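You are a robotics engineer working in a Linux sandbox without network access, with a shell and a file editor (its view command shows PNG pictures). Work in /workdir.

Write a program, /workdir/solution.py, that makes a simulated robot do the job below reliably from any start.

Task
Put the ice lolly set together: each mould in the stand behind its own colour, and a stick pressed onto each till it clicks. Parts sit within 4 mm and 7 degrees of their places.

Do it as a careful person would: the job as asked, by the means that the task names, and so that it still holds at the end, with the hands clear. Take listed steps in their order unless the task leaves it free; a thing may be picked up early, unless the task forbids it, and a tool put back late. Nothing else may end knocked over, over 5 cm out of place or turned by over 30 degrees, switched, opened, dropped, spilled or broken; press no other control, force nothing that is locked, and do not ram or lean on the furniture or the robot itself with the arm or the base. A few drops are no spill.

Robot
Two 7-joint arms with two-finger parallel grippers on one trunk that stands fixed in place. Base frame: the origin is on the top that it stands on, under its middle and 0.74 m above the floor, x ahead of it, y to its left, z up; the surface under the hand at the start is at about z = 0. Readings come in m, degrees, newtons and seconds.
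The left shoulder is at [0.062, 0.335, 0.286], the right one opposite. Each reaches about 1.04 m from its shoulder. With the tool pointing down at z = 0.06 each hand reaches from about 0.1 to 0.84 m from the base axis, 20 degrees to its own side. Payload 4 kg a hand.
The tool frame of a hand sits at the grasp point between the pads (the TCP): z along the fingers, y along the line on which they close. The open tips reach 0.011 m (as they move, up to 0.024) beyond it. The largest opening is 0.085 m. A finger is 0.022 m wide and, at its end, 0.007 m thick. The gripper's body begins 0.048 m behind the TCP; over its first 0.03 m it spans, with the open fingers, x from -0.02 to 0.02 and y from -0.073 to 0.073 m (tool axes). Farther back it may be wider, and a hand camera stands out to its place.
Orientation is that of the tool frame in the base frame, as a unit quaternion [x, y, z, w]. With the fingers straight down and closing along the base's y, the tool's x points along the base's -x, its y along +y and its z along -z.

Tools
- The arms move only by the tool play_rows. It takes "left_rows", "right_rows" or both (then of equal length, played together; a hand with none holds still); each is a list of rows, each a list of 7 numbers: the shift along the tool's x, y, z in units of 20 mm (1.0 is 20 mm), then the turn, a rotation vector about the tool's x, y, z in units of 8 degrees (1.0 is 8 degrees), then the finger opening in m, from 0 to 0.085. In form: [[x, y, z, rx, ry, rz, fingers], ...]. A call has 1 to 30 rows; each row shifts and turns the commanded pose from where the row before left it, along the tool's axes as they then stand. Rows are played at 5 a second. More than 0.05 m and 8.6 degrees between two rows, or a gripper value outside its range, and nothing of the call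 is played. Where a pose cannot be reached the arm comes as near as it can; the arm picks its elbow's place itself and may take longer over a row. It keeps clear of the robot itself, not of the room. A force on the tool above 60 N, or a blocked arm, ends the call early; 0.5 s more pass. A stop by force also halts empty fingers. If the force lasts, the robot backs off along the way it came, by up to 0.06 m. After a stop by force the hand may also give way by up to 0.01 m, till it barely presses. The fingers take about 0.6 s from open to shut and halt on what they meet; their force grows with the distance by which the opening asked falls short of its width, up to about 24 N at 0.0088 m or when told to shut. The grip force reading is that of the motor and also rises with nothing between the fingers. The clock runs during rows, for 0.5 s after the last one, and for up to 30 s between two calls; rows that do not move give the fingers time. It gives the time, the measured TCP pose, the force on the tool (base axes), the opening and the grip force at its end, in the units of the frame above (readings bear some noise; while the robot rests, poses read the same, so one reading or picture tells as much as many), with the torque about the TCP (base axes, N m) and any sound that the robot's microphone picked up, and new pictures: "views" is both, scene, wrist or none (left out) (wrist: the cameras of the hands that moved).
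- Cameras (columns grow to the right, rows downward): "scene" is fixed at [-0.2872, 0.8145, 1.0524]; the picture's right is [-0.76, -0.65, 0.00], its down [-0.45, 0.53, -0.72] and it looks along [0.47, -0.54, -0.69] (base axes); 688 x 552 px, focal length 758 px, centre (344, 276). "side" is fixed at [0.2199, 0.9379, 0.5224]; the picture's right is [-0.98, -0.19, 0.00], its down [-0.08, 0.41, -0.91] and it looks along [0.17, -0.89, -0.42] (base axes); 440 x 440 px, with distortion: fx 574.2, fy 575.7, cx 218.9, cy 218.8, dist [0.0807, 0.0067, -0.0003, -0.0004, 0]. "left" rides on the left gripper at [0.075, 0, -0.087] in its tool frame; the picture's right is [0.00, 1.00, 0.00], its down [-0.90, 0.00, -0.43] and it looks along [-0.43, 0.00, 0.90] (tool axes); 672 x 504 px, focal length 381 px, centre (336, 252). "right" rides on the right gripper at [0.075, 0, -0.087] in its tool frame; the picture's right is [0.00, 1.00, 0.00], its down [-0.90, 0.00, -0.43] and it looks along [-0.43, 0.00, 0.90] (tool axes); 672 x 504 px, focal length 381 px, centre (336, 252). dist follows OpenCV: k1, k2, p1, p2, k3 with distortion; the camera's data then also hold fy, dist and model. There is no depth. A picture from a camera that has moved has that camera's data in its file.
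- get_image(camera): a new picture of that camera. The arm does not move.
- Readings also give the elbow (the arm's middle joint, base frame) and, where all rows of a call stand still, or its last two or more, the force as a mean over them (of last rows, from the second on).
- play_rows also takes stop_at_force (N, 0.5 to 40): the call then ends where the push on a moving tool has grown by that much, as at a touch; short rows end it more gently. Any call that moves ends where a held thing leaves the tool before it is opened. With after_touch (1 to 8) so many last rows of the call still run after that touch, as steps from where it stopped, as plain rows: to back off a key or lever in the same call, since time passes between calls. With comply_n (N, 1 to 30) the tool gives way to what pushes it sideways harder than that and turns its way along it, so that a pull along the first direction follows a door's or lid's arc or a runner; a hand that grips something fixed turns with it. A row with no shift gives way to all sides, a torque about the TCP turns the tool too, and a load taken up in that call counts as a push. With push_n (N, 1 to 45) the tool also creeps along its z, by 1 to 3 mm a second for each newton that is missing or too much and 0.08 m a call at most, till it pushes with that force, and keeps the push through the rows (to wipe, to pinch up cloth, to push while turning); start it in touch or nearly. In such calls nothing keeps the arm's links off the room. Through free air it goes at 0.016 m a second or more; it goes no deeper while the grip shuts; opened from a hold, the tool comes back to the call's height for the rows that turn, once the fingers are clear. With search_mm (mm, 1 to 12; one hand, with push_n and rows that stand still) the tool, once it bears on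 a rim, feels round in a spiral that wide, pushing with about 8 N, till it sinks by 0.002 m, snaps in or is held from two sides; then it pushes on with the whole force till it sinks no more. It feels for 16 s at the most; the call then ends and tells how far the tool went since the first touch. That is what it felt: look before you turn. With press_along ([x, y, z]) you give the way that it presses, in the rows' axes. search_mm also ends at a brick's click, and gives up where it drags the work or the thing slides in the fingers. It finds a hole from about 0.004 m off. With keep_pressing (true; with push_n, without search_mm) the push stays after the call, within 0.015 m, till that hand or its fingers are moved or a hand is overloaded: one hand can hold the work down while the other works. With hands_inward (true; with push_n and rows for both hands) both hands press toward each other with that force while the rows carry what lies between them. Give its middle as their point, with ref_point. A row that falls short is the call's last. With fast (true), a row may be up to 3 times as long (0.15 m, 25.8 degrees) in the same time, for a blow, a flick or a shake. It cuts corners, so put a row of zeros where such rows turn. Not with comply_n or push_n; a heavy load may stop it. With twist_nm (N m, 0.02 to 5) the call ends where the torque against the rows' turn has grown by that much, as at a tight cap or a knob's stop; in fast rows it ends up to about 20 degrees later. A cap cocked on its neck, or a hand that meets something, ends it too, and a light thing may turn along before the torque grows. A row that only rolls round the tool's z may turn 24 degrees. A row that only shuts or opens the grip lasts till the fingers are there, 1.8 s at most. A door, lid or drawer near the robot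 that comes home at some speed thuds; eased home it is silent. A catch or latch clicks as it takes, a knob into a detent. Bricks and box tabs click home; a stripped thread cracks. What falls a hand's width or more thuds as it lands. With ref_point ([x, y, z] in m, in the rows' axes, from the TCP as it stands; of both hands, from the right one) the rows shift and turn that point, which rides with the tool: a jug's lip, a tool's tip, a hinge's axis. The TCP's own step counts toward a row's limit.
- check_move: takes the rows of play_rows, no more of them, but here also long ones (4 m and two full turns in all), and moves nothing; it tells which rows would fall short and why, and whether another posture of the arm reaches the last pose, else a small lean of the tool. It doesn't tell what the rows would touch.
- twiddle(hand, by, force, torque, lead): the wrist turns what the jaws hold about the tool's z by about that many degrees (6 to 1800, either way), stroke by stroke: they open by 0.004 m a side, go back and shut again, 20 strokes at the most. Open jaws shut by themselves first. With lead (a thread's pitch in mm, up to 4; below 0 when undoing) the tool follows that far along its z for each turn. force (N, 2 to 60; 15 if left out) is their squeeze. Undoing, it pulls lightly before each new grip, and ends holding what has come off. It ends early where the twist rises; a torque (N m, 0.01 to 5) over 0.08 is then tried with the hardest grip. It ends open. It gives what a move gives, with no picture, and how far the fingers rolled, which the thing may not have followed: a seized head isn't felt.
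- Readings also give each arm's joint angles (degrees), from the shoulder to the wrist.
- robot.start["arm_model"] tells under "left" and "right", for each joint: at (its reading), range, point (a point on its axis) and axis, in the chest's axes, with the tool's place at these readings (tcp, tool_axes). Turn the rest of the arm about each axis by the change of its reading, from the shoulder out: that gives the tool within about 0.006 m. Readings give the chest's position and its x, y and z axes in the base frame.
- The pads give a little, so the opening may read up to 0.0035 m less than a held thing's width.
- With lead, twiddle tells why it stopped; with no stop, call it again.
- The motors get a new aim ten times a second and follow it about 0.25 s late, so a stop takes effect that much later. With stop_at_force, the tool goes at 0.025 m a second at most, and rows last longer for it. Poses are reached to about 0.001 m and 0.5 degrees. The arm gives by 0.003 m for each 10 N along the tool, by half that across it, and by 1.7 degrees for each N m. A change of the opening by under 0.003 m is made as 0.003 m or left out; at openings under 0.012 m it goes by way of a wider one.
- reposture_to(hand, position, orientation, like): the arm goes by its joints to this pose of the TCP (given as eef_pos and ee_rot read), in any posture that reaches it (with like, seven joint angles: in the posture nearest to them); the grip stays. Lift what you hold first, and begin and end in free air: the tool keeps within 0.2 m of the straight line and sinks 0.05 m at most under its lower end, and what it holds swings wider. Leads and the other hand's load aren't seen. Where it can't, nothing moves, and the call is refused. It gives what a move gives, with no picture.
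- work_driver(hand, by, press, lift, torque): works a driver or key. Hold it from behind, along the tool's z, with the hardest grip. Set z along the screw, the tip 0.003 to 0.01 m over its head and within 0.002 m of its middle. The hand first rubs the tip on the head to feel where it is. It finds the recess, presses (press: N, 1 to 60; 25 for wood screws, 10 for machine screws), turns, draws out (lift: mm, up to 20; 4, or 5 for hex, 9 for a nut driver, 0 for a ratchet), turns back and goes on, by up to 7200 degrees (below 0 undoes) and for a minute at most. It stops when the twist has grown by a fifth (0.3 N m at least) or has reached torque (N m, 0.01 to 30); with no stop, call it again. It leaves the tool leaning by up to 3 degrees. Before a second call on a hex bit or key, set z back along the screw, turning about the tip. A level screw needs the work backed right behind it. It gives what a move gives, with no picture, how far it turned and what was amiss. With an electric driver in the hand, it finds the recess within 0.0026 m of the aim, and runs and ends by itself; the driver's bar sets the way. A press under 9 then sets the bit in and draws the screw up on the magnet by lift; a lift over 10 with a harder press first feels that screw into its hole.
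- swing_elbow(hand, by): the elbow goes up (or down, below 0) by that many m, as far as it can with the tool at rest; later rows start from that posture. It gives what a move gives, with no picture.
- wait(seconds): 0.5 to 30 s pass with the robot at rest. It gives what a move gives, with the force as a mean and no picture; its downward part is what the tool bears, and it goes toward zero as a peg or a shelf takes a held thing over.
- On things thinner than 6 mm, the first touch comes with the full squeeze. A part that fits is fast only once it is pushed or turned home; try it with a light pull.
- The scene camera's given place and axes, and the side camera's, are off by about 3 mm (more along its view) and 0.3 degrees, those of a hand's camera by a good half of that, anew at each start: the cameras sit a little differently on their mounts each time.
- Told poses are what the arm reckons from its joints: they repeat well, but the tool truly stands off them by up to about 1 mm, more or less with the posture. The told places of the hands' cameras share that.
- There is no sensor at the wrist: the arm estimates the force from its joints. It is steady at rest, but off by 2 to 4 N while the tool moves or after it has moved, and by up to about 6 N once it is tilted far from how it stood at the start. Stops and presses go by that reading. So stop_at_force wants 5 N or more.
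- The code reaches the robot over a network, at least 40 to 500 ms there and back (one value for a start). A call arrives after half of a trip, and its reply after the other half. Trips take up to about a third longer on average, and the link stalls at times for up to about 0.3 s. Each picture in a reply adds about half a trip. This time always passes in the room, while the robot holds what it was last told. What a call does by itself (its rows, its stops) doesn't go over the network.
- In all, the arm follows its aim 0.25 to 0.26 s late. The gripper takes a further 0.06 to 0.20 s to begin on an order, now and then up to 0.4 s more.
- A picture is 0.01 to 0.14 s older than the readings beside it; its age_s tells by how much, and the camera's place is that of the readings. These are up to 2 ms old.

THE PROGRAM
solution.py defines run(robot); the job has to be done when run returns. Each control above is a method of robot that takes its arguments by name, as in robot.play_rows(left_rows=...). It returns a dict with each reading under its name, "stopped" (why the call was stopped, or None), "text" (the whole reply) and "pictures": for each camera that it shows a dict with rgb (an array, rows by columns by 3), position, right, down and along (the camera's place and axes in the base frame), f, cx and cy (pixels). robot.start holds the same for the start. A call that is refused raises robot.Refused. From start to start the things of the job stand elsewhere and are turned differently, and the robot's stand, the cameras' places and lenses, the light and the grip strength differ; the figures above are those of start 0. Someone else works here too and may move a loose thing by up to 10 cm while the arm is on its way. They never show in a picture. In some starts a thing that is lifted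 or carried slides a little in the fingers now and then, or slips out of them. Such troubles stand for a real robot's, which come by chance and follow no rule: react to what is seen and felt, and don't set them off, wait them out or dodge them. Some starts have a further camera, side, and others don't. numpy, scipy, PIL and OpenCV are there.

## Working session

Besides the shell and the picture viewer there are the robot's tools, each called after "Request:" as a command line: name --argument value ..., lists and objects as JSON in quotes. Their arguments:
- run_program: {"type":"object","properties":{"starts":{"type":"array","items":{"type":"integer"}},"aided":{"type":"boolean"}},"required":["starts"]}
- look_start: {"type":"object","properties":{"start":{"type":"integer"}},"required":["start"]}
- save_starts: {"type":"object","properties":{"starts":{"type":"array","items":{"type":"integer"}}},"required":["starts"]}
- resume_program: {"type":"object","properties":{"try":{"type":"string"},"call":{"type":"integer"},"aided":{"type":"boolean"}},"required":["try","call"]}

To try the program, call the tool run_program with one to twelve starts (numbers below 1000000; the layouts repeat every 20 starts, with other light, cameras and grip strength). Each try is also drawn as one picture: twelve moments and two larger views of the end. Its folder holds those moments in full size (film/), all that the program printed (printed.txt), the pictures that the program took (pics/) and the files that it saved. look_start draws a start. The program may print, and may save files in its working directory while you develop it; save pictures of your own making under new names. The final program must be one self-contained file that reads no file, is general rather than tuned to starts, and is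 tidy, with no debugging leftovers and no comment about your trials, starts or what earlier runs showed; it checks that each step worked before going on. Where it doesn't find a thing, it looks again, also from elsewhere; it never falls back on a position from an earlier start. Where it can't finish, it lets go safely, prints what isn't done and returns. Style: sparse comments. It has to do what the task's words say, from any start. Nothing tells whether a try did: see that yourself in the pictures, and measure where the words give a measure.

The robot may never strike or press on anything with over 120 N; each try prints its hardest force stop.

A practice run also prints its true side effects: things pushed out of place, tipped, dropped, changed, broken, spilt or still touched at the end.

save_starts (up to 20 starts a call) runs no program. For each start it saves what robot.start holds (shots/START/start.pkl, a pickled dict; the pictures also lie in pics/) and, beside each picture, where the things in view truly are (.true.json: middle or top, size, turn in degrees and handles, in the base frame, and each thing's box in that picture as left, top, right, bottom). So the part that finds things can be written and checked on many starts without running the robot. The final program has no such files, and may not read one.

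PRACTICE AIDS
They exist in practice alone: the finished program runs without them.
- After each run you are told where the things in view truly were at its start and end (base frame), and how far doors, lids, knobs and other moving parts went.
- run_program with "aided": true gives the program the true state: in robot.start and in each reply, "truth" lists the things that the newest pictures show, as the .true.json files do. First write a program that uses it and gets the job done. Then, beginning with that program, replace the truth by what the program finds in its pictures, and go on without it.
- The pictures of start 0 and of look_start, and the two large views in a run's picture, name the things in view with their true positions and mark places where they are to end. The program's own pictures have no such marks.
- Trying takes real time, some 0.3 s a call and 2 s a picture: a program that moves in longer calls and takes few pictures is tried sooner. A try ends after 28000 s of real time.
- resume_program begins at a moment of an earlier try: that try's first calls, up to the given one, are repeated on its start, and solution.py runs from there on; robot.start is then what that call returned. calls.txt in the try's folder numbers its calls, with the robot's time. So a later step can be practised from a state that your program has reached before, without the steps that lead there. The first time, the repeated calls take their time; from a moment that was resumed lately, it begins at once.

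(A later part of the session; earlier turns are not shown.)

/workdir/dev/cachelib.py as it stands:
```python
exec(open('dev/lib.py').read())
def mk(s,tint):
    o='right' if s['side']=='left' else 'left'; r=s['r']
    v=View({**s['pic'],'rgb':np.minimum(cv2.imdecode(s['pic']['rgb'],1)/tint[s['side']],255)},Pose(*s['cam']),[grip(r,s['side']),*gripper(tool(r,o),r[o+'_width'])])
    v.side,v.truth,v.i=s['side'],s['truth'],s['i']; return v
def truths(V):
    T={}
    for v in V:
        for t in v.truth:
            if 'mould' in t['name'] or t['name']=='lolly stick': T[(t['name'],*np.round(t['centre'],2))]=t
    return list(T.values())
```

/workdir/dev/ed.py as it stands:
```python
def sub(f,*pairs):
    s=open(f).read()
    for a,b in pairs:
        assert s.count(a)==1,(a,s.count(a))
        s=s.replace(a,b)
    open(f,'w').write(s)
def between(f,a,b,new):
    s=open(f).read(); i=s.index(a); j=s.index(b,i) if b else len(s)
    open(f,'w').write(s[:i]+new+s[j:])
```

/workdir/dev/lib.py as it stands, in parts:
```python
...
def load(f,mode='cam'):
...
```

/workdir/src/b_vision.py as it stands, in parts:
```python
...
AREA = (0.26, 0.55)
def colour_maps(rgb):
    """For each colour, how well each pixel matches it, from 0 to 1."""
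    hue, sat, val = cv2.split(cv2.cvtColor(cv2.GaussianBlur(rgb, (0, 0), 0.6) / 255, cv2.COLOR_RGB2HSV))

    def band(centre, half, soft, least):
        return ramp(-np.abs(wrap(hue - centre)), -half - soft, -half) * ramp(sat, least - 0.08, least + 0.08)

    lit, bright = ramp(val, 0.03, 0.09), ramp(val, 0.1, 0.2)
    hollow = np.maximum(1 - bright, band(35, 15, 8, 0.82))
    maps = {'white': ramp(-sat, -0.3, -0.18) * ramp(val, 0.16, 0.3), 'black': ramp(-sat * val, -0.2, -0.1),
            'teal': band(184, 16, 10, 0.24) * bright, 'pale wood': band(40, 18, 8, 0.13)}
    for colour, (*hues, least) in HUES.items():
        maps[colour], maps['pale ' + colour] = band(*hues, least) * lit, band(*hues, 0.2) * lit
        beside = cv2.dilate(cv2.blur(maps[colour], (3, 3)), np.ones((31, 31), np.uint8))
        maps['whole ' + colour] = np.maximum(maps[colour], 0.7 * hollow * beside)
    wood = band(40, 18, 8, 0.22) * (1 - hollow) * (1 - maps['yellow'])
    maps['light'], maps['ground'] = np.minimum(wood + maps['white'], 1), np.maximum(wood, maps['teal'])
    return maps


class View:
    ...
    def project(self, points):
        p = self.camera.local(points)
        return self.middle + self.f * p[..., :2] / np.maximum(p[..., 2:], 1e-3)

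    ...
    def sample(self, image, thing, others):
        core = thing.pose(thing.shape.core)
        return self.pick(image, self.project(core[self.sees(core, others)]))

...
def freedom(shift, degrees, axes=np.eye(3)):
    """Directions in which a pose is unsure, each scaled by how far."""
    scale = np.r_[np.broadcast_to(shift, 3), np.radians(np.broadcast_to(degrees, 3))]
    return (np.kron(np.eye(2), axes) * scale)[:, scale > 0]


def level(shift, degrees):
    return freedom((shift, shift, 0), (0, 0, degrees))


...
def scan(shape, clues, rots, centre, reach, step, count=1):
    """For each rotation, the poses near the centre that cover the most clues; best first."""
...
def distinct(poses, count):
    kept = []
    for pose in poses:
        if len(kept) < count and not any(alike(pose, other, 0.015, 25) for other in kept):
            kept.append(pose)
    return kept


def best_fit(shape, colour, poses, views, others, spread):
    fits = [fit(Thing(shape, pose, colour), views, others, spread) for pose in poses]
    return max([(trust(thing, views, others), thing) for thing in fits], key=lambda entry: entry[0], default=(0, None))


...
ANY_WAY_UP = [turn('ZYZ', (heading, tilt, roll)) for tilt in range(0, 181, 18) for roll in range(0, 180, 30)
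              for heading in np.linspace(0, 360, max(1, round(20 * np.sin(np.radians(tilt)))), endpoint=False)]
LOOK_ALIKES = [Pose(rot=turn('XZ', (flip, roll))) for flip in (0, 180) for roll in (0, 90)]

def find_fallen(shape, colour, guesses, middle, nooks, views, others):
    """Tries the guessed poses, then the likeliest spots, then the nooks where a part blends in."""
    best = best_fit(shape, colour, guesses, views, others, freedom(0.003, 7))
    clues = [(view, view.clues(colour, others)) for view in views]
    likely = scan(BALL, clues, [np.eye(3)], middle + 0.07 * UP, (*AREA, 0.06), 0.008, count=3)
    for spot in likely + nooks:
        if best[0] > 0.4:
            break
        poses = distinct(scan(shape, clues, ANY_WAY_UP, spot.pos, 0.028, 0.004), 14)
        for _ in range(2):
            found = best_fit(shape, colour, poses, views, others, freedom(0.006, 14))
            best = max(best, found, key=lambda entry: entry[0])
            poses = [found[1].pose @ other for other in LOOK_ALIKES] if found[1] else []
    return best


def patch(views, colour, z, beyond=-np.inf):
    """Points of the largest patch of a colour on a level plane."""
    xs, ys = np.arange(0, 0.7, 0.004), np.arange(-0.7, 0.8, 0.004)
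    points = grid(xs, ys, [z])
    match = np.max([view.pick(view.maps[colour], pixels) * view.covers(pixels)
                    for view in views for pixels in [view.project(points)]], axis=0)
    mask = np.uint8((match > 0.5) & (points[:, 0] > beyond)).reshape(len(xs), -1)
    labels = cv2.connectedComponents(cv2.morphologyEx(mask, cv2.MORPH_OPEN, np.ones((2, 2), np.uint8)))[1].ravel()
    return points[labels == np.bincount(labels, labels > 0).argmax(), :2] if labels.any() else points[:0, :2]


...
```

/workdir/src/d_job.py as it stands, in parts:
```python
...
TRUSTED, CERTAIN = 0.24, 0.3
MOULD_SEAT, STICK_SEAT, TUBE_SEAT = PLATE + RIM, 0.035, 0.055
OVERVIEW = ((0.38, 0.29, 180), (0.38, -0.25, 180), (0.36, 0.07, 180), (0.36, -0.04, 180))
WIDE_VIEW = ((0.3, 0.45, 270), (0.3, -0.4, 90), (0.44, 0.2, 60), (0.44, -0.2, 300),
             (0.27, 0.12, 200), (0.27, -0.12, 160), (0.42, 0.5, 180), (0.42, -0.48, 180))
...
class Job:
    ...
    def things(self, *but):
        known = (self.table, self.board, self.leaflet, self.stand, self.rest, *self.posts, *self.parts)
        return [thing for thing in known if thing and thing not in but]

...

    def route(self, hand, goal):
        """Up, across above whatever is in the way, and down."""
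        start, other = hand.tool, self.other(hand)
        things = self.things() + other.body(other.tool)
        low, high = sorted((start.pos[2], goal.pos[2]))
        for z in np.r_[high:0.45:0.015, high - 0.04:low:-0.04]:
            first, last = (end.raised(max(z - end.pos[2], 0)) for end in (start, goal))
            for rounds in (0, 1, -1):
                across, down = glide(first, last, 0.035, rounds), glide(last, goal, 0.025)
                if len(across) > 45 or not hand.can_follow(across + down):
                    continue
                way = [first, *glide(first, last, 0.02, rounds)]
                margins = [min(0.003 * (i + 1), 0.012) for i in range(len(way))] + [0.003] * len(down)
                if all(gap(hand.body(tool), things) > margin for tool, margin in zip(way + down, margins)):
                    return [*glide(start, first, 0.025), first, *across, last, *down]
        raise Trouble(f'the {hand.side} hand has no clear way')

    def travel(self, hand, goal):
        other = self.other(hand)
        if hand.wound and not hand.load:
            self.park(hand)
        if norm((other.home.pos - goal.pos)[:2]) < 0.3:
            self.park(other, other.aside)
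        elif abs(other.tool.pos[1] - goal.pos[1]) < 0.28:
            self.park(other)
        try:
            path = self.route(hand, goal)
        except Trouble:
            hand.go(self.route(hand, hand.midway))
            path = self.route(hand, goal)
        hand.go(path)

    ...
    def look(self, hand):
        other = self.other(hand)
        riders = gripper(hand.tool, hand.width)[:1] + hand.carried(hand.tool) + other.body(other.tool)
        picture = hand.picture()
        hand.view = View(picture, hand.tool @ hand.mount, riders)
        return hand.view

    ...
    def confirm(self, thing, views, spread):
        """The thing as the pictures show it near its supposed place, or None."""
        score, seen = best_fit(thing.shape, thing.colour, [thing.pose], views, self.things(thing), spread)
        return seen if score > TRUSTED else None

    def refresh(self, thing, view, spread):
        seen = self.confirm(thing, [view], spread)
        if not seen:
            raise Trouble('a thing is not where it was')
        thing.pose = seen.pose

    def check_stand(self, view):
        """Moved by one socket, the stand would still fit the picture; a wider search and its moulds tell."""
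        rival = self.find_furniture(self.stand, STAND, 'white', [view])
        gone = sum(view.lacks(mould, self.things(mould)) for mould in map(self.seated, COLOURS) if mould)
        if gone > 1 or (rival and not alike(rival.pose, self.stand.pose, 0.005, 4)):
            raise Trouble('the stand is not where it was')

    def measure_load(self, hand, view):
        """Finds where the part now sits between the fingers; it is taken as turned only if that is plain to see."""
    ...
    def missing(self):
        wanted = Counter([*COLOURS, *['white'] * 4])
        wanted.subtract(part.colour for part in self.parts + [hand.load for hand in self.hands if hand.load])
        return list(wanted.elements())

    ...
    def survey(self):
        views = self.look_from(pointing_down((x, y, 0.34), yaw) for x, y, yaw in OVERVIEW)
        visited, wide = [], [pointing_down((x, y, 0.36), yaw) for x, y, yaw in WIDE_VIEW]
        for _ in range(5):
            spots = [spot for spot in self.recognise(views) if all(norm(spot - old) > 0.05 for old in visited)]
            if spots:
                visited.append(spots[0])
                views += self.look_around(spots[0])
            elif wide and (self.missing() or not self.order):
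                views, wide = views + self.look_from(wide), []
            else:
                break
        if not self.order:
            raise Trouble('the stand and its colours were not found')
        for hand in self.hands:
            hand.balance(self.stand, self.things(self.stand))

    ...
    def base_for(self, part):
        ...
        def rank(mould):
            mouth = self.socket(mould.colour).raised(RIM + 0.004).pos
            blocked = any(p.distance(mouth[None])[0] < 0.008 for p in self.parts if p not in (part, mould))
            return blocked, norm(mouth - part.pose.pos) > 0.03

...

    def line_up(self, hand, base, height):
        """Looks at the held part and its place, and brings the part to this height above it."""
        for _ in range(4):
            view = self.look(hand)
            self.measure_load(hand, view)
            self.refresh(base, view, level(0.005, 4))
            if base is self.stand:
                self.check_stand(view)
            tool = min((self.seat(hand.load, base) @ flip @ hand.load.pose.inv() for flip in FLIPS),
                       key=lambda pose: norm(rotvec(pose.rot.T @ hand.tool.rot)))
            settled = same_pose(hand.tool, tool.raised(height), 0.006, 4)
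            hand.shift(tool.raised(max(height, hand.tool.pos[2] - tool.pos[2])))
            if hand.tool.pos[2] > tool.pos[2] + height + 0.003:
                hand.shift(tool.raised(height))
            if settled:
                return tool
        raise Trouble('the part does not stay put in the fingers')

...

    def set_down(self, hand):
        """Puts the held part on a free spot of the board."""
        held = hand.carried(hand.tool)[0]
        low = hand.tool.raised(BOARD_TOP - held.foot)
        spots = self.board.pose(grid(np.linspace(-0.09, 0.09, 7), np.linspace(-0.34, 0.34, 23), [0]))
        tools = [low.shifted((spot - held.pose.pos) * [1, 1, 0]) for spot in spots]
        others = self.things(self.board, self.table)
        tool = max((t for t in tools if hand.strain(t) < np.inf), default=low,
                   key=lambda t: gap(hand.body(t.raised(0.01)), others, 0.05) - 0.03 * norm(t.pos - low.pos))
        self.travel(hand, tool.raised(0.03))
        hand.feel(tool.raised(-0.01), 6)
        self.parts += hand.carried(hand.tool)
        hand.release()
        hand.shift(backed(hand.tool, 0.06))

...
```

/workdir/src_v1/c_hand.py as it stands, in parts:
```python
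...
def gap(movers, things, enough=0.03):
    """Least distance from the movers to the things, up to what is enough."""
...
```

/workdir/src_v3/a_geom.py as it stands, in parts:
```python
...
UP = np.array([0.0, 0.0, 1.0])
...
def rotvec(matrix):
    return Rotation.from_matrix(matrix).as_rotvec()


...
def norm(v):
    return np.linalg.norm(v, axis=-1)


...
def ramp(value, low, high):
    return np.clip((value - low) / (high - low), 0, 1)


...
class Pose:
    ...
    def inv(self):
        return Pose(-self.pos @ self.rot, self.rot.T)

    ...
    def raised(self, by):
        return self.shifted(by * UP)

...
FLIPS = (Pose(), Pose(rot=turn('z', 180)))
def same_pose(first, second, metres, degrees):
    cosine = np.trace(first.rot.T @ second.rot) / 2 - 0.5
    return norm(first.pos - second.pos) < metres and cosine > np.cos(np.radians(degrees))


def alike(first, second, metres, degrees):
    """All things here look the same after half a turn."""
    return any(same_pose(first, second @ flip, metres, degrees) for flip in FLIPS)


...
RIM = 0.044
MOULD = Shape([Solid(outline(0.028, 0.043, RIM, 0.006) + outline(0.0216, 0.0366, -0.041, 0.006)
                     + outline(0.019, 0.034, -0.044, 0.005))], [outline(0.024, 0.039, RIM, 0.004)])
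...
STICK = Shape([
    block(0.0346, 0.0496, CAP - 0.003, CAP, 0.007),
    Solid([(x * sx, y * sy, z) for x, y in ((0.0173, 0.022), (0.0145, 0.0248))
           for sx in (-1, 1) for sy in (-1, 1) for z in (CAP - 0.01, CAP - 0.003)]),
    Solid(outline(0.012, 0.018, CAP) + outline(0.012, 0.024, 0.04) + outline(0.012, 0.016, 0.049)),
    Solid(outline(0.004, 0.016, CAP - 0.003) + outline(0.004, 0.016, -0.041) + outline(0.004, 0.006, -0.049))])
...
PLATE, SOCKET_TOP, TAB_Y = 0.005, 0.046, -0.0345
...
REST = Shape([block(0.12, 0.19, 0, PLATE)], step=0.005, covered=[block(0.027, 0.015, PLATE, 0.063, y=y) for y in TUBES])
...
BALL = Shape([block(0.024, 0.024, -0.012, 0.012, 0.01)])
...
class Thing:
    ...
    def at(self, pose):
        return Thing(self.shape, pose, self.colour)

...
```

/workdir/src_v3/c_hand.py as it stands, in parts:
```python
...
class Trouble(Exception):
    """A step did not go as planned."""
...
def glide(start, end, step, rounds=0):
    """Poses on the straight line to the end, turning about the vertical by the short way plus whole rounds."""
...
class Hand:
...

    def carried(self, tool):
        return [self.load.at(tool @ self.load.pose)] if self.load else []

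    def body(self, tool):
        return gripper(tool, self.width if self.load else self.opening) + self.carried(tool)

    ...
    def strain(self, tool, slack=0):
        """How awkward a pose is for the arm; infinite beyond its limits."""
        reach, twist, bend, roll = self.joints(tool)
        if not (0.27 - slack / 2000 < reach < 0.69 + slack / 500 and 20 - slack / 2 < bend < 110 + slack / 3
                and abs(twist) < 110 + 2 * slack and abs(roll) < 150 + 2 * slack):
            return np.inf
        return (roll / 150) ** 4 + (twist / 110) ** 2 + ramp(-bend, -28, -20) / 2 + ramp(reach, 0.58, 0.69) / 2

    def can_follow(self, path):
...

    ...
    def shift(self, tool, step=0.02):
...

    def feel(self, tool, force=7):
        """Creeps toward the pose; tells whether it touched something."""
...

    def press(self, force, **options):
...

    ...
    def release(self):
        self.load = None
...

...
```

View /workdir/m0.png

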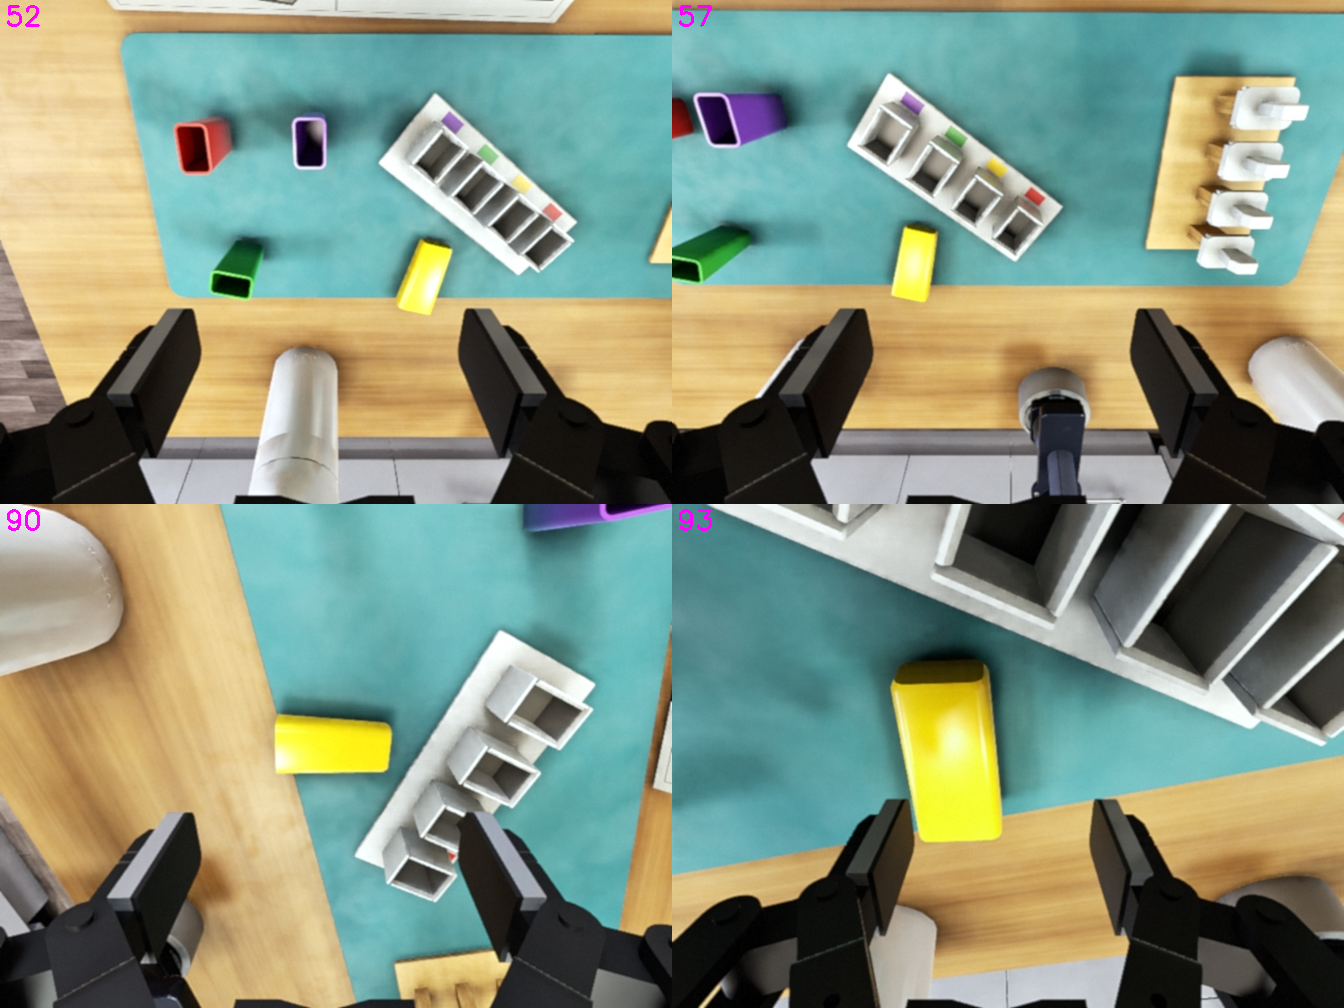

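```bash
cd /workdir && cat > dev/hue.py <<'E'
exec(open('dev/cachelib.py').read())
one={'left':np.ones(3),'right':np.ones(3)}
st,S=pickle.load(open('cache/018_start140.pkl','rb'))
for s in [s for _,sh in S for s in sh if s['i'] in(52,57,59,60)]:
    v=mk(s,one); hsv=cv2.cvtColor(cv2.GaussianBlur(v.rgb,(0,0),0.6)/255,cv2.COLOR_RGB2HSV)
    p=v.project(np.array([0.23,0.178,0.03])).astype(int); z=hsv[p[1]-15:p[1]+15,p[0]-8:p[0]+8].reshape(-1,3)
    print(s['i'],np.percentile(z,[10,50,90],axis=0).T.round(2).tolist())
out=[]
for f in sorted(glob.glob('cache/*.pkl')):
    st,S=pickle.load(open(f,'rb')); worst=0; hs=[]
    for s in S[0][1][:4]:
        v=mk(s,one); hsv=cv2.cvtColor(cv2.GaussianBlur(v.rgb,(0,0),0.6)/255,cv2.COLOR_RGB2HSV); T=things(v.truth)
        for t in T:
            if t.shape is REST:
                z=v.sample(hsv,t,[o for o in T if o is not t]); hs+=list(z[(z[:,2]>.9)&(z[:,1]>.25),0])
    out.append(int(np.percentile(hs,90)) if len(hs)>20 else 0)
print(out)
E
python dev/hue.py
```

```text
52 [[59.75, 60.0, 60.18], [0.05, 0.5, 0.66], [1.0, 1.0, 1.0]]
57 [[59.85, 60.0, 60.26], [0.26, 0.37, 0.48], [1.0, 1.0, 1.0]]
60 [[60.22, 61.08, 63.04], [0.14, 0.37, 0.56], [0.93, 0.94, 0.94]]
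[39, 39, 44, 50, 46, 45, 44, 42, 41, 46, 42, 43, 34, 40, 39, 41, 44, 46, 44, 52, 43, 46, 42, 51, 45, 56, 56, 41, 43, 51, 38]
```

```bash
cd /workdir && python - <<'E'
import sys; sys.path.insert(0,'dev')
from ed import sub,between
sub('src/b_vision.py',
('''        maps[colour], maps['pale ' + colour] = band(*hues, least) * lit, band(*hues, 0.2) * lit
''','''        maps[colour] = np.maximum(band(*hues, least) * lit, glaring.get(colour, 0))
        maps['pale ' + colour] = band(*hues, 0.2) * lit
'''),
('''    maps = {'white': ''','''    glaring = {'yellow': band(65, 8, 3, 0.32) * ramp(val, 0.8, 0.9)}
    maps = {'white': '''))
between('src/b_vision.py','def find_fallen','def patch','''def find_fallen(shape, colour, guesses, middle, nooks, views, others):
    """Tries the guessed poses, then the likeliest spots, then the nooks where a part blends in."""
    best = best_fit(shape, colour, guesses, views, others, freedom(0.003, 7))
    clues = [(view, view.clues(colour, others)) for view in views]
    likely = scan(BALL, clues, [np.eye(3)], middle + 0.07 * UP, (*AREA, 0.06), 0.008, count=3)
    for spot in ([best[1].pose] if best[0] > 0.2 else []) + likely + nooks:
        poses = distinct(scan(shape, clues, ANY_WAY_UP, spot.pos, 0.028, 0.004), 14)
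        for _ in range(2):
            found = best_fit(shape, colour, poses, views, others, freedom(0.006, 14))
            best = max(best, found, key=lambda entry: entry[0])
            poses = [found[1].pose @ other for other in LOOK_ALIKES] if found[1] else []
        if best[0] > 0.4:
            break
    return best


''')
between('src/d_job.py','    def route(self','    def travel(','''    def is_clear(self, hand, tools, margin):
        other = self.other(hand)
        things = self.things(*self.posts) + other.body(other.tool)
        return all(gap(body, things) > margin and gap(body, self.posts) > 0.001 for body in map(hand.body, tools))

    def route(self, hand, goal):
        """Up, across above whatever is in the way, and down."""
        start = hand.tool
        low, high = sorted((start.pos[2], goal.pos[2]))
        for z in np.r_[high:0.45:0.015, high - 0.04:low:-0.04]:
            first, last = (end.raised(max(z - end.pos[2], 0)) for end in (start, goal))
            for rounds in (0, 1, -1):
                across, down = glide(first, last, 0.035, rounds), glide(last, goal, 0.025)
                if (len(across) <= 45 and hand.can_follow(across + down) and self.is_clear(hand, down, 0.003)
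                        and self.is_clear(hand, [first, *glide(first, last, 0.02, rounds)], 0.012)):
                    return [*glide(start, first, 0.025), first, *across, last, *down]
        raise Trouble(f'the {hand.side} hand has no clear way')

''')
between('src/d_job.py','    def line_up(self','    def set_down(','''    def aim(self, hand, base):
        """The nearer of the two tool poses that seat the held part."""
        return min((self.seat(hand.load, base) @ flip @ hand.load.pose.inv() for flip in FLIPS),
                   key=lambda pose: norm(rotvec(pose.rot.T @ hand.tool.rot)))

    def has_entered(self, hand, base):
        """Whether the held stick is so far into the mould that lifting it might lift the mould."""
        held, seat = hand.tool @ hand.load.pose, self.seat(hand.load, base)
        above = held.pos[2] - seat.pos[2]
        return hand.load.shape is STICK and above < BLADE_IN and alike(held, seat.raised(above), 0.007, 10)

    def line_up(self, hand, base, height):
        """Looks at the held part and its place, and brings the part to this height above it."""
        for _ in range(4):
            view = self.look(hand)
            self.measure_load(hand, view)
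            self.refresh(base, view, level(0.005, 4))
            if base is self.stand:
                self.check_stand(view)
            tool = self.aim(hand, base)
            settled = same_pose(hand.tool, tool.raised(height), 0.006, 4)
            hand.shift(tool.raised(max(height, hand.tool.pos[2] - tool.pos[2])))
            if hand.tool.pos[2] > tool.pos[2] + height + 0.003:
                hand.feel(tool.raised(height))
            if settled:
                return tool
        raise Trouble('the part cannot be lined up with its place')

    def seat_mould(self, hand, tool):
        hand.feel(tool.raised(-0.008), 6)
        if hand.above(tool) > 0.003:
            hand.press(10, search_mm=4)
        return hand.above(tool) < 0.003

    def seat_stick(self, hand, tool, colour):
        hand.heard = ''
        hand.feel(tool.raised(-0.005), 6)
        if 0.012 < hand.above(tool) < BLADE_IN:
            hand.feel(tool.raised(-0.005), 18)
        if 'snap' in hand.heard:
            hand.press(15)
        elif hand.above(tool) < BLADE_IN:
            hand.press(30, search_mm=3)
        home = hand.above(tool) < 0.003
        if 'snap' not in hand.heard and home:
            hand.press(45)
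        self.pressed[colour] += 2 if 'snap' in hand.heard else int(home)
        return home or 'snap' in hand.heard

    def insert(self, hand, base, tool):
        """Leaves the held part in its place; tells whether it went all the way."""
        if self.has_entered(hand, base):
            return self.seat_stick(hand, self.aim(hand, base), base.colour)
        is_mould = hand.load.shape is MOULD
        height = 0.053 if is_mould else 0.07
        tops = [p.top for p in self.parts if p.shape is MOULD or norm(p.pose.pos[:2] - tool.pos[:2]) < 0.15]
        clear = (0.145 if self.missing() else max(tops, default=0)) + 0.015
        self.travel(hand, tool.raised(max(height, clear - hand.carried(tool)[0].foot)))
        for _ in range(3):
            tool = self.line_up(hand, base, height)
            home = self.seat_mould(hand, tool) if is_mould else self.seat_stick(hand, tool, base.colour)
            if home or self.has_entered(hand, base):
                return home
            hand.shift(tool.raised(height))
        raise Trouble('the part does not go into its place')

    def place(self, hand, base, tool):
        home = self.insert(hand, base, tool)
        part = hand.load.at(self.seat(hand.load, base))
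        hand.release()
        self.parts.append(part)
        hand.shift(hand.tool.raised(0.06))
        if not (home and self.confirm(part, [self.look(hand)], freedom(0.002, 2))):
            raise Trouble('the part is not seen in its place')

''')
sub('src/d_job.py',
('''            hand.shift(tool.raised(max(height, hand.tool.pos[2] - tool.pos[2])))
            if hand.tool.pos[2] > tool.pos[2] + height + 0.003:
''','''            hand.shift(tool.raised(max(height, hand.above(tool))))
            if hand.above(tool) > height + 0.003:
'''),
('''MOULD_SEAT, STICK_SEAT, TUBE_SEAT = PLATE + RIM, 0.035, 0.055
''','''MOULD_SEAT, STICK_SEAT, TUBE_SEAT = PLATE + RIM, 0.035, 0.055
BLADE_IN, SET_HEIGHT = 0.052, 0.145
'''),
('(0.145 if self.missing()','(SET_HEIGHT if self.missing()'),
('''norm(mouth - part.pose.pos) > 0.03''','''norm((mouth - part.pose.pos)[:2]) > 0.02'''),
('''        tool = max((t for t in tools if hand.strain(t) < np.inf), default=low,
''','''        tool = max((t for t in tools if hand.strain(t) + hand.strain(t.raised(SET_HEIGHT)) < np.inf), default=low,
'''),
('''        self.travel(hand, tool.raised(0.03))
        hand.feel(tool.raised(-0.01), 6)
''','''        self.travel(hand, tool.raised(SET_HEIGHT))
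        hand.feel(tool.raised(-0.01), 6)
'''),
('''            elif wide and (self.missing() or not self.order):
''','''            elif wide and (not self.order or (self.missing() and not any(hand.load for hand in self.hands))):
'''))
sub('src/c_hand.py',('''    def carried(self''','''    def above(self, tool):
        return self.tool.pos[2] - tool.pos[2]

    def carried(self'''))
E
./mk.sh; awk 'length>120 {print FILENAME": "FNR": "length}' src/*.py
export OMP_NUM_THREADS=1 OPENBLAS_NUM_THREADS=1
(python dev/eval.py cache/018*14[06]* cache/010* > /tmp/e1.txt 2>&1 &  python dev/eval.py cache/014* > /tmp/e2.txt 2>&1; wait) & 
sleep 570; cat /tmp/e1.txt /tmp/e2.txt | grep -c ok; cat /tmp/e1.txt /tmp/e2.txt | grep -v 's ok[0-9.]*$' | cut -c1-220
```

```text
129
146 [209] 4v 5s white t19 [0.402, 0.043, 0.096]: 12.9mm t162 s0.40
146 [254] 4v 7s FALSE white [0.2376 0.0744 0.0243] 0.49
103 [30] 4v 11s red t88 [0.387, 0.372, 0.021]: MISSED (spot) | ok0.59 | FALSE red [0.3918 0.3678 0.0567] 0.38
103 [38] 7v 12s ok0.64 | ok0.56
103 [48] 10v 17s ok0.67 | ok0.57
103 [64] 4v 8s ok0.61 | ok0.57
103 [70] 7v 12s ok0.65 | ok0.54
103 [78] 10v 16s ok0.67 | ok0.57
103 [94] 4v 8s ok0.66 | ok0.65
103 [102] 7v 12s ok0.66 | ok0.58
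103 [110] 10v 16s ok0.66 | ok0.58
103 [125] 4v 7s ok0.63 | ok0.56
103 [131] 7v 11s ok0.65 | ok0.55
103 [137] 10v 14s ok0.65 | ok0.62
105 [206] 4v 5s ok0.42 | white t0 [0.202, 0.144, 0.092]: 6.3mm t0 s0.50
105 [206] 4v 5s ok0.42 | white t0 [0.202, 0.144, 0.092]: 6.3mm t0 s0.50
106 [28] 4v 6s yellow t88 [0.19, 0.155, 0.021]: 6.4mm t87 s0.49
106 [113] 4v 6s purple t88 [0.39, 0.154, 0.021]: 2.2mm t101 s0.46
107 [53] 4v 6s yellow t88 [0.216, 0.084, 0.028]: 7.6mm t126 s0.42
108 [27] 4v 6s yellow t86 [0.268, 0.141, 0.023]: 8.2mm t84 s0.53
116 [77] 4v 5s green t88 [0.356, 0.09, 0.021]: 2.8mm t100 s0.41
```

```bash
cd /workdir && ls && wc -l src/*.py solution.py
```

```text
cache
dev
m0.png
m1.png
m2.png
mk.sh
pics
runs
shots
solution.py
src
src_v1
src_v2
src_v3
start0
summ.py
tr.sh
   270 src/a_geom.py
   322 src/b_vision.py
   206 src/c_hand.py
   562 src/d_job.py
  1360 solution.py
  2720 total
```

```bash
cd /workdir && cat src/c_hand.py
```

```text
# ---------------------------------------------------------------- moving

class Trouble(Exception):
    """A step did not go as planned."""


OPEN = 0.085
UPPER_ARM, FOREARM, WRIST_TO_TCP = 0.42, 0.314, 0.3095
MOUNT = Pose((0.0751, 0, -0.0878), turn('ZX', (90, -25.44)))
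PADS = Shape(pad_solids(0.0853, 0, 0.0015) + pad_solids(0.0853, 0.0015, 0.0067), step=0.0015)


def pointing_down(position, yaw):
    return Pose(position, turn('z', yaw) @ DOWN)


def lean(tool):
    return 180 - tool.tilt


def backed(tool, by):
    return tool.shifted(-by * tool.rot[:, 2])


def glide(start, end, step, rounds=0):
    """Poses on the straight line to the end, turning about the vertical by the short way plus whole rounds."""
    yaws = [Pose(rot=pose.rot @ DOWN).yaw for pose in (start, end)]
    first, last = (rotvec(DOWN @ turn('z', -yaw) @ pose.rot) for yaw, pose in zip(yaws, (start, end)))
    twist = wrap(yaws[1] - yaws[0]) + 360 * rounds
    count = int(max(norm(end.pos - start.pos) / step, (abs(twist) + np.degrees(norm(last - first))) / 8.4)) + 1
    return [Pose(start.pos + t * (end.pos - start.pos),
                 turn('z', yaws[0] + t * twist) @ DOWN @ spin(first + t * (last - first)))
            for t in np.arange(1, count + 1) / count]


def gripper(tool, opening):
    return [Thing(gripper_shape(round(opening * 1000)), tool, 'black'), Thing(HOUSING, tool, 'black')]


class Hand:
    def __init__(self, robot, side, reading):
        self.robot, self.side, self.reading = robot, side, reading
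        self.outward = 1 if side == 'left' else -1
        self.shoulder = np.add(reading['chest position'], [*reading['arm_model'][side]['point'][0][:2], 0])
        self.home = pointing_down((0.34, 0.46 * self.outward, 0.35), 180)
        self.aside = pointing_down((0.24, 0.62 * self.outward, 0.37), 180 + 45 * self.outward)
        self.midway = pointing_down((0.36, 0.16 * self.outward, 0.25), 180)
        self.opening, self.heard = OPEN, ''
        self.mount, self.view, self.tint = None, None, np.ones(3)
        self.load, self.load_width = None, 0.0

    @property
    def tool(self):
        rotation = Rotation.from_quat(self.reading[self.side + '_ee_rot'])
        return Pose(self.reading[self.side + '_eef_pos'], rotation.as_matrix())

    @property
    def width(self):
        return self.reading[self.side + '_width']

    @property
    def angles(self):
        return self.reading[self.side + '_joint angles']

    @property
    def wound(self):
        return abs(self.angles[2]) > 40

    def above(self, tool):
        return self.tool.pos[2] - tool.pos[2]

    def carried(self, tool):
        return [self.load.at(tool @ self.load.pose)] if self.load else []

    def body(self, tool):
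        return gripper(tool, self.width if self.load else self.opening) + self.carried(tool)

    def joints(self, tool):
        """Distance from shoulder to wrist, and the three wrist angles with the elbow up."""
        x, y, z = tool.rot.T
        line = tool.pos - WRIST_TO_TCP * z - self.shoulder
        reach, hinge = norm(line), unit(np.cross(UP, line))
        dip = np.arccos(np.clip((reach ** 2 + FOREARM ** 2 - UPPER_ARM ** 2) / (2 * reach * FOREARM), -1, 1))
        forearm = (np.cos(dip) * line + np.sin(dip) * np.cross(hinge, line)) / reach
        axis = np.cross(forearm, z)
        twist = np.arctan2(np.cross(hinge, axis) @ forearm, hinge @ axis)
        roll = np.arctan2(-self.outward * axis @ x, -axis @ y)
        return reach, *np.degrees([twist, np.arccos(np.clip(forearm @ z, -1, 1)), roll])

    def strain(self, tool, slack=0):
        """How awkward a pose is for the arm; infinite beyond its limits."""
        reach, twist, bend, roll = self.joints(tool)
        if not (0.27 - slack / 2000 < reach < 0.69 + slack / 500 and 20 - slack / 2 < bend < 110 + slack / 3
                and abs(twist) < 110 + 2 * slack and abs(roll) < 150 + 2 * slack):
            return np.inf
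        return (roll / 150) ** 4 + (twist / 110) ** 2 + ramp(-bend, -28, -20) / 2 + ramp(reach, 0.58, 0.69) / 2

    def can_follow(self, path):
        rolls = np.unwrap([self.joints(tool)[3] for tool in (self.tool, *path)], period=360)
        rolls += 360 * round((self.angles[6] - rolls[0]) / 360)
        return (np.abs(rolls).max() < max(165, abs(rolls[0]) + 10)
                and all(self.strain(tool, 15) < np.inf for tool in path[::2]))

    def rows(self, path):
        steps = (before.inv() @ after for before, after in zip([self.tool, *path], path))
        return [[*map(float, np.r_[step.pos / 0.02, np.degrees(rotvec(step.rot)) / 8]), self.opening] for step in steps]

    def follow(self, path, **options):
        """Moves along the path; tells whether it was stopped."""
        rows = self.rows(path)
        for i in range(0, len(rows), 30):
            reply = self.robot.play_rows(**{self.side + '_rows': rows[i:i + 30]}, views='none', **options)
            self.reading.update(reply)
            self.heard += str(reply.get('heard', ''))
            if self.load and (self.width < 0.6 * self.load_width or 'left the tool' in str(reply['stopped'])):
                self.load, self.opening = None, 0.03
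                raise Trouble('a part slipped out of the fingers')
            if reply['stopped']:
                return True
        return False

    def go(self, path):
        goal = path[-1]
        for _ in range(2):
            if self.follow([*path, goal]) or not same_pose(self.tool, goal, 0.03, 8):
                break
            if same_pose(self.tool, goal, 0.005, 3):
                return
            path = glide(self.tool, goal, 0.02)
        raise Trouble(f'the {self.side} hand did not get where it was sent')

    def shift(self, tool, step=0.02):
        self.go(glide(self.tool, tool, step))

    def feel(self, tool, force=7):
        """Creeps toward the pose; tells whether it touched something."""
        return self.follow(glide(self.tool, tool, 0.004), stop_at_force=force)

    def press(self, force, **options):
        self.follow([self.tool] * 5, push_n=force, press_along=[*map(float, -self.tool.rot[2])], **options)

    def set_fingers(self, opening):
        self.opening = float(min(opening, OPEN))
        self.follow([self.tool])

    def release(self):
        self.load = None
        self.set_fingers(self.width + 0.016)

    def unwind(self, tool):
        """Goes to the pose by its joints, into the plain posture with the elbow up."""
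        self.reading.update(self.robot.reposture_to(
            hand=self.side, position=tool.pos.tolist(), like=[-25, 0, 0, 100, 0, 80, 25],
            orientation=Rotation.from_matrix(tool.rot).as_quat().tolist()))

    def picture(self):
        picture = self.robot.get_image(camera=self.side)['pictures'][self.side]
        if self.mount is None:
            pads = fit(Thing(PADS, Pose(), 'black'), [View(picture, MOUNT, [])], [], freedom(0.005, 0))
            self.mount = MOUNT.shifted(-pads.pose.pos)
        return {**picture, 'rgb': np.minimum(picture['rgb'] / self.tint, 255)}

    def balance(self, white, others):
        if self.view:
            self.view, self.tint = None, np.clip(self.tint * self.view.tint(white, others), 0.88, 1.12)


class Grasp:
    """A tool pose in a part's frame."""

    def __init__(self, heading, width, z, angle, overshoot, flip, cost):
        rot = turn('ZY', (heading, angle)) @ DOWN @ flip.rot
        self.pose = Pose(z * UP + (overshoot - tip_reach(width)) * rot[:, 2], rot)
        self.width, self.cost, self.from_top = width, cost, abs(angle) <= 30


def list_grasps(*kinds):
    return [Grasp(heading, width, z, sign * angle, overshoot, flip, cost + 0.3 * depth)
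            for heading, width, z, angles, overshoots, cost in kinds for flip in FLIPS for angle in angles
            for sign in ((1, -1) if angle else (1,)) for depth, overshoot in enumerate(overshoots)]


# Closing direction, width there, height on the part, angles from its top, how far the tips pass its axis, cost.
TOP, SIDE = (0, 10, 20, 30), (60, 75, 90, 105, 120, 135)
GRASPS = {
    MOULD: list_grasps((90, 0.028, 0.03, TOP, (0.017, 0.008), 0), (0, 0.043, 0.03, TOP, (0.017, 0.008), 0.4),
                       *((heading, width + 0.075 * z, z, SIDE, (0.014, 0.009, 0.004), cost)
                         for heading, width in ((90, 0.0255), (0, 0.0405))
                         for z, cost in ((-0.02, 2), (-0.033, 2.3), (-0.008, 2.3), (0.015, 5), (0.035, 5.3)))),
    STICK: list_grasps((90, 0.012, 0.033, TOP, (0.0172, 0.0135), 0),
                       (0, 0.0496, 0.003, SIDE, (0.013, 0.007), 2), (90, 0.0346, 0.003, SIDE, (0.017, 0.009), 2),
                       (0, 0.016, -0.024, SIDE, (0.01, 0.005), 2.7), (90, 0.004, -0.024, SIDE, (0.012, 0.005), 3),
                       (90, 0.012, 0.035, SIDE, (0.01, 0.004), 5), (0, 0.024, 0.038, SIDE, (0.008, 0.003), 5.5))}


def takeovers(load, width):
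    """The grasps from the top that are left for a second hand on a held part, with their costs."""
    costs = {}
    for grasp in GRASPS[load.shape]:
        if grasp.from_top and lean(tool := load.pose @ grasp.pose) < 165:
            room = min(gap(gripper(backed(tool, by), grasp.width + 0.022), gripper(Pose(), width)) for by in (0, 0.03))
            if room > 0.004:
                costs[grasp] = grasp.cost + 1.5 * ramp(-room, -0.015, -0.004) + ramp(grasp.pose.rot[2, 2], -1, -0.85)
    return costs
```

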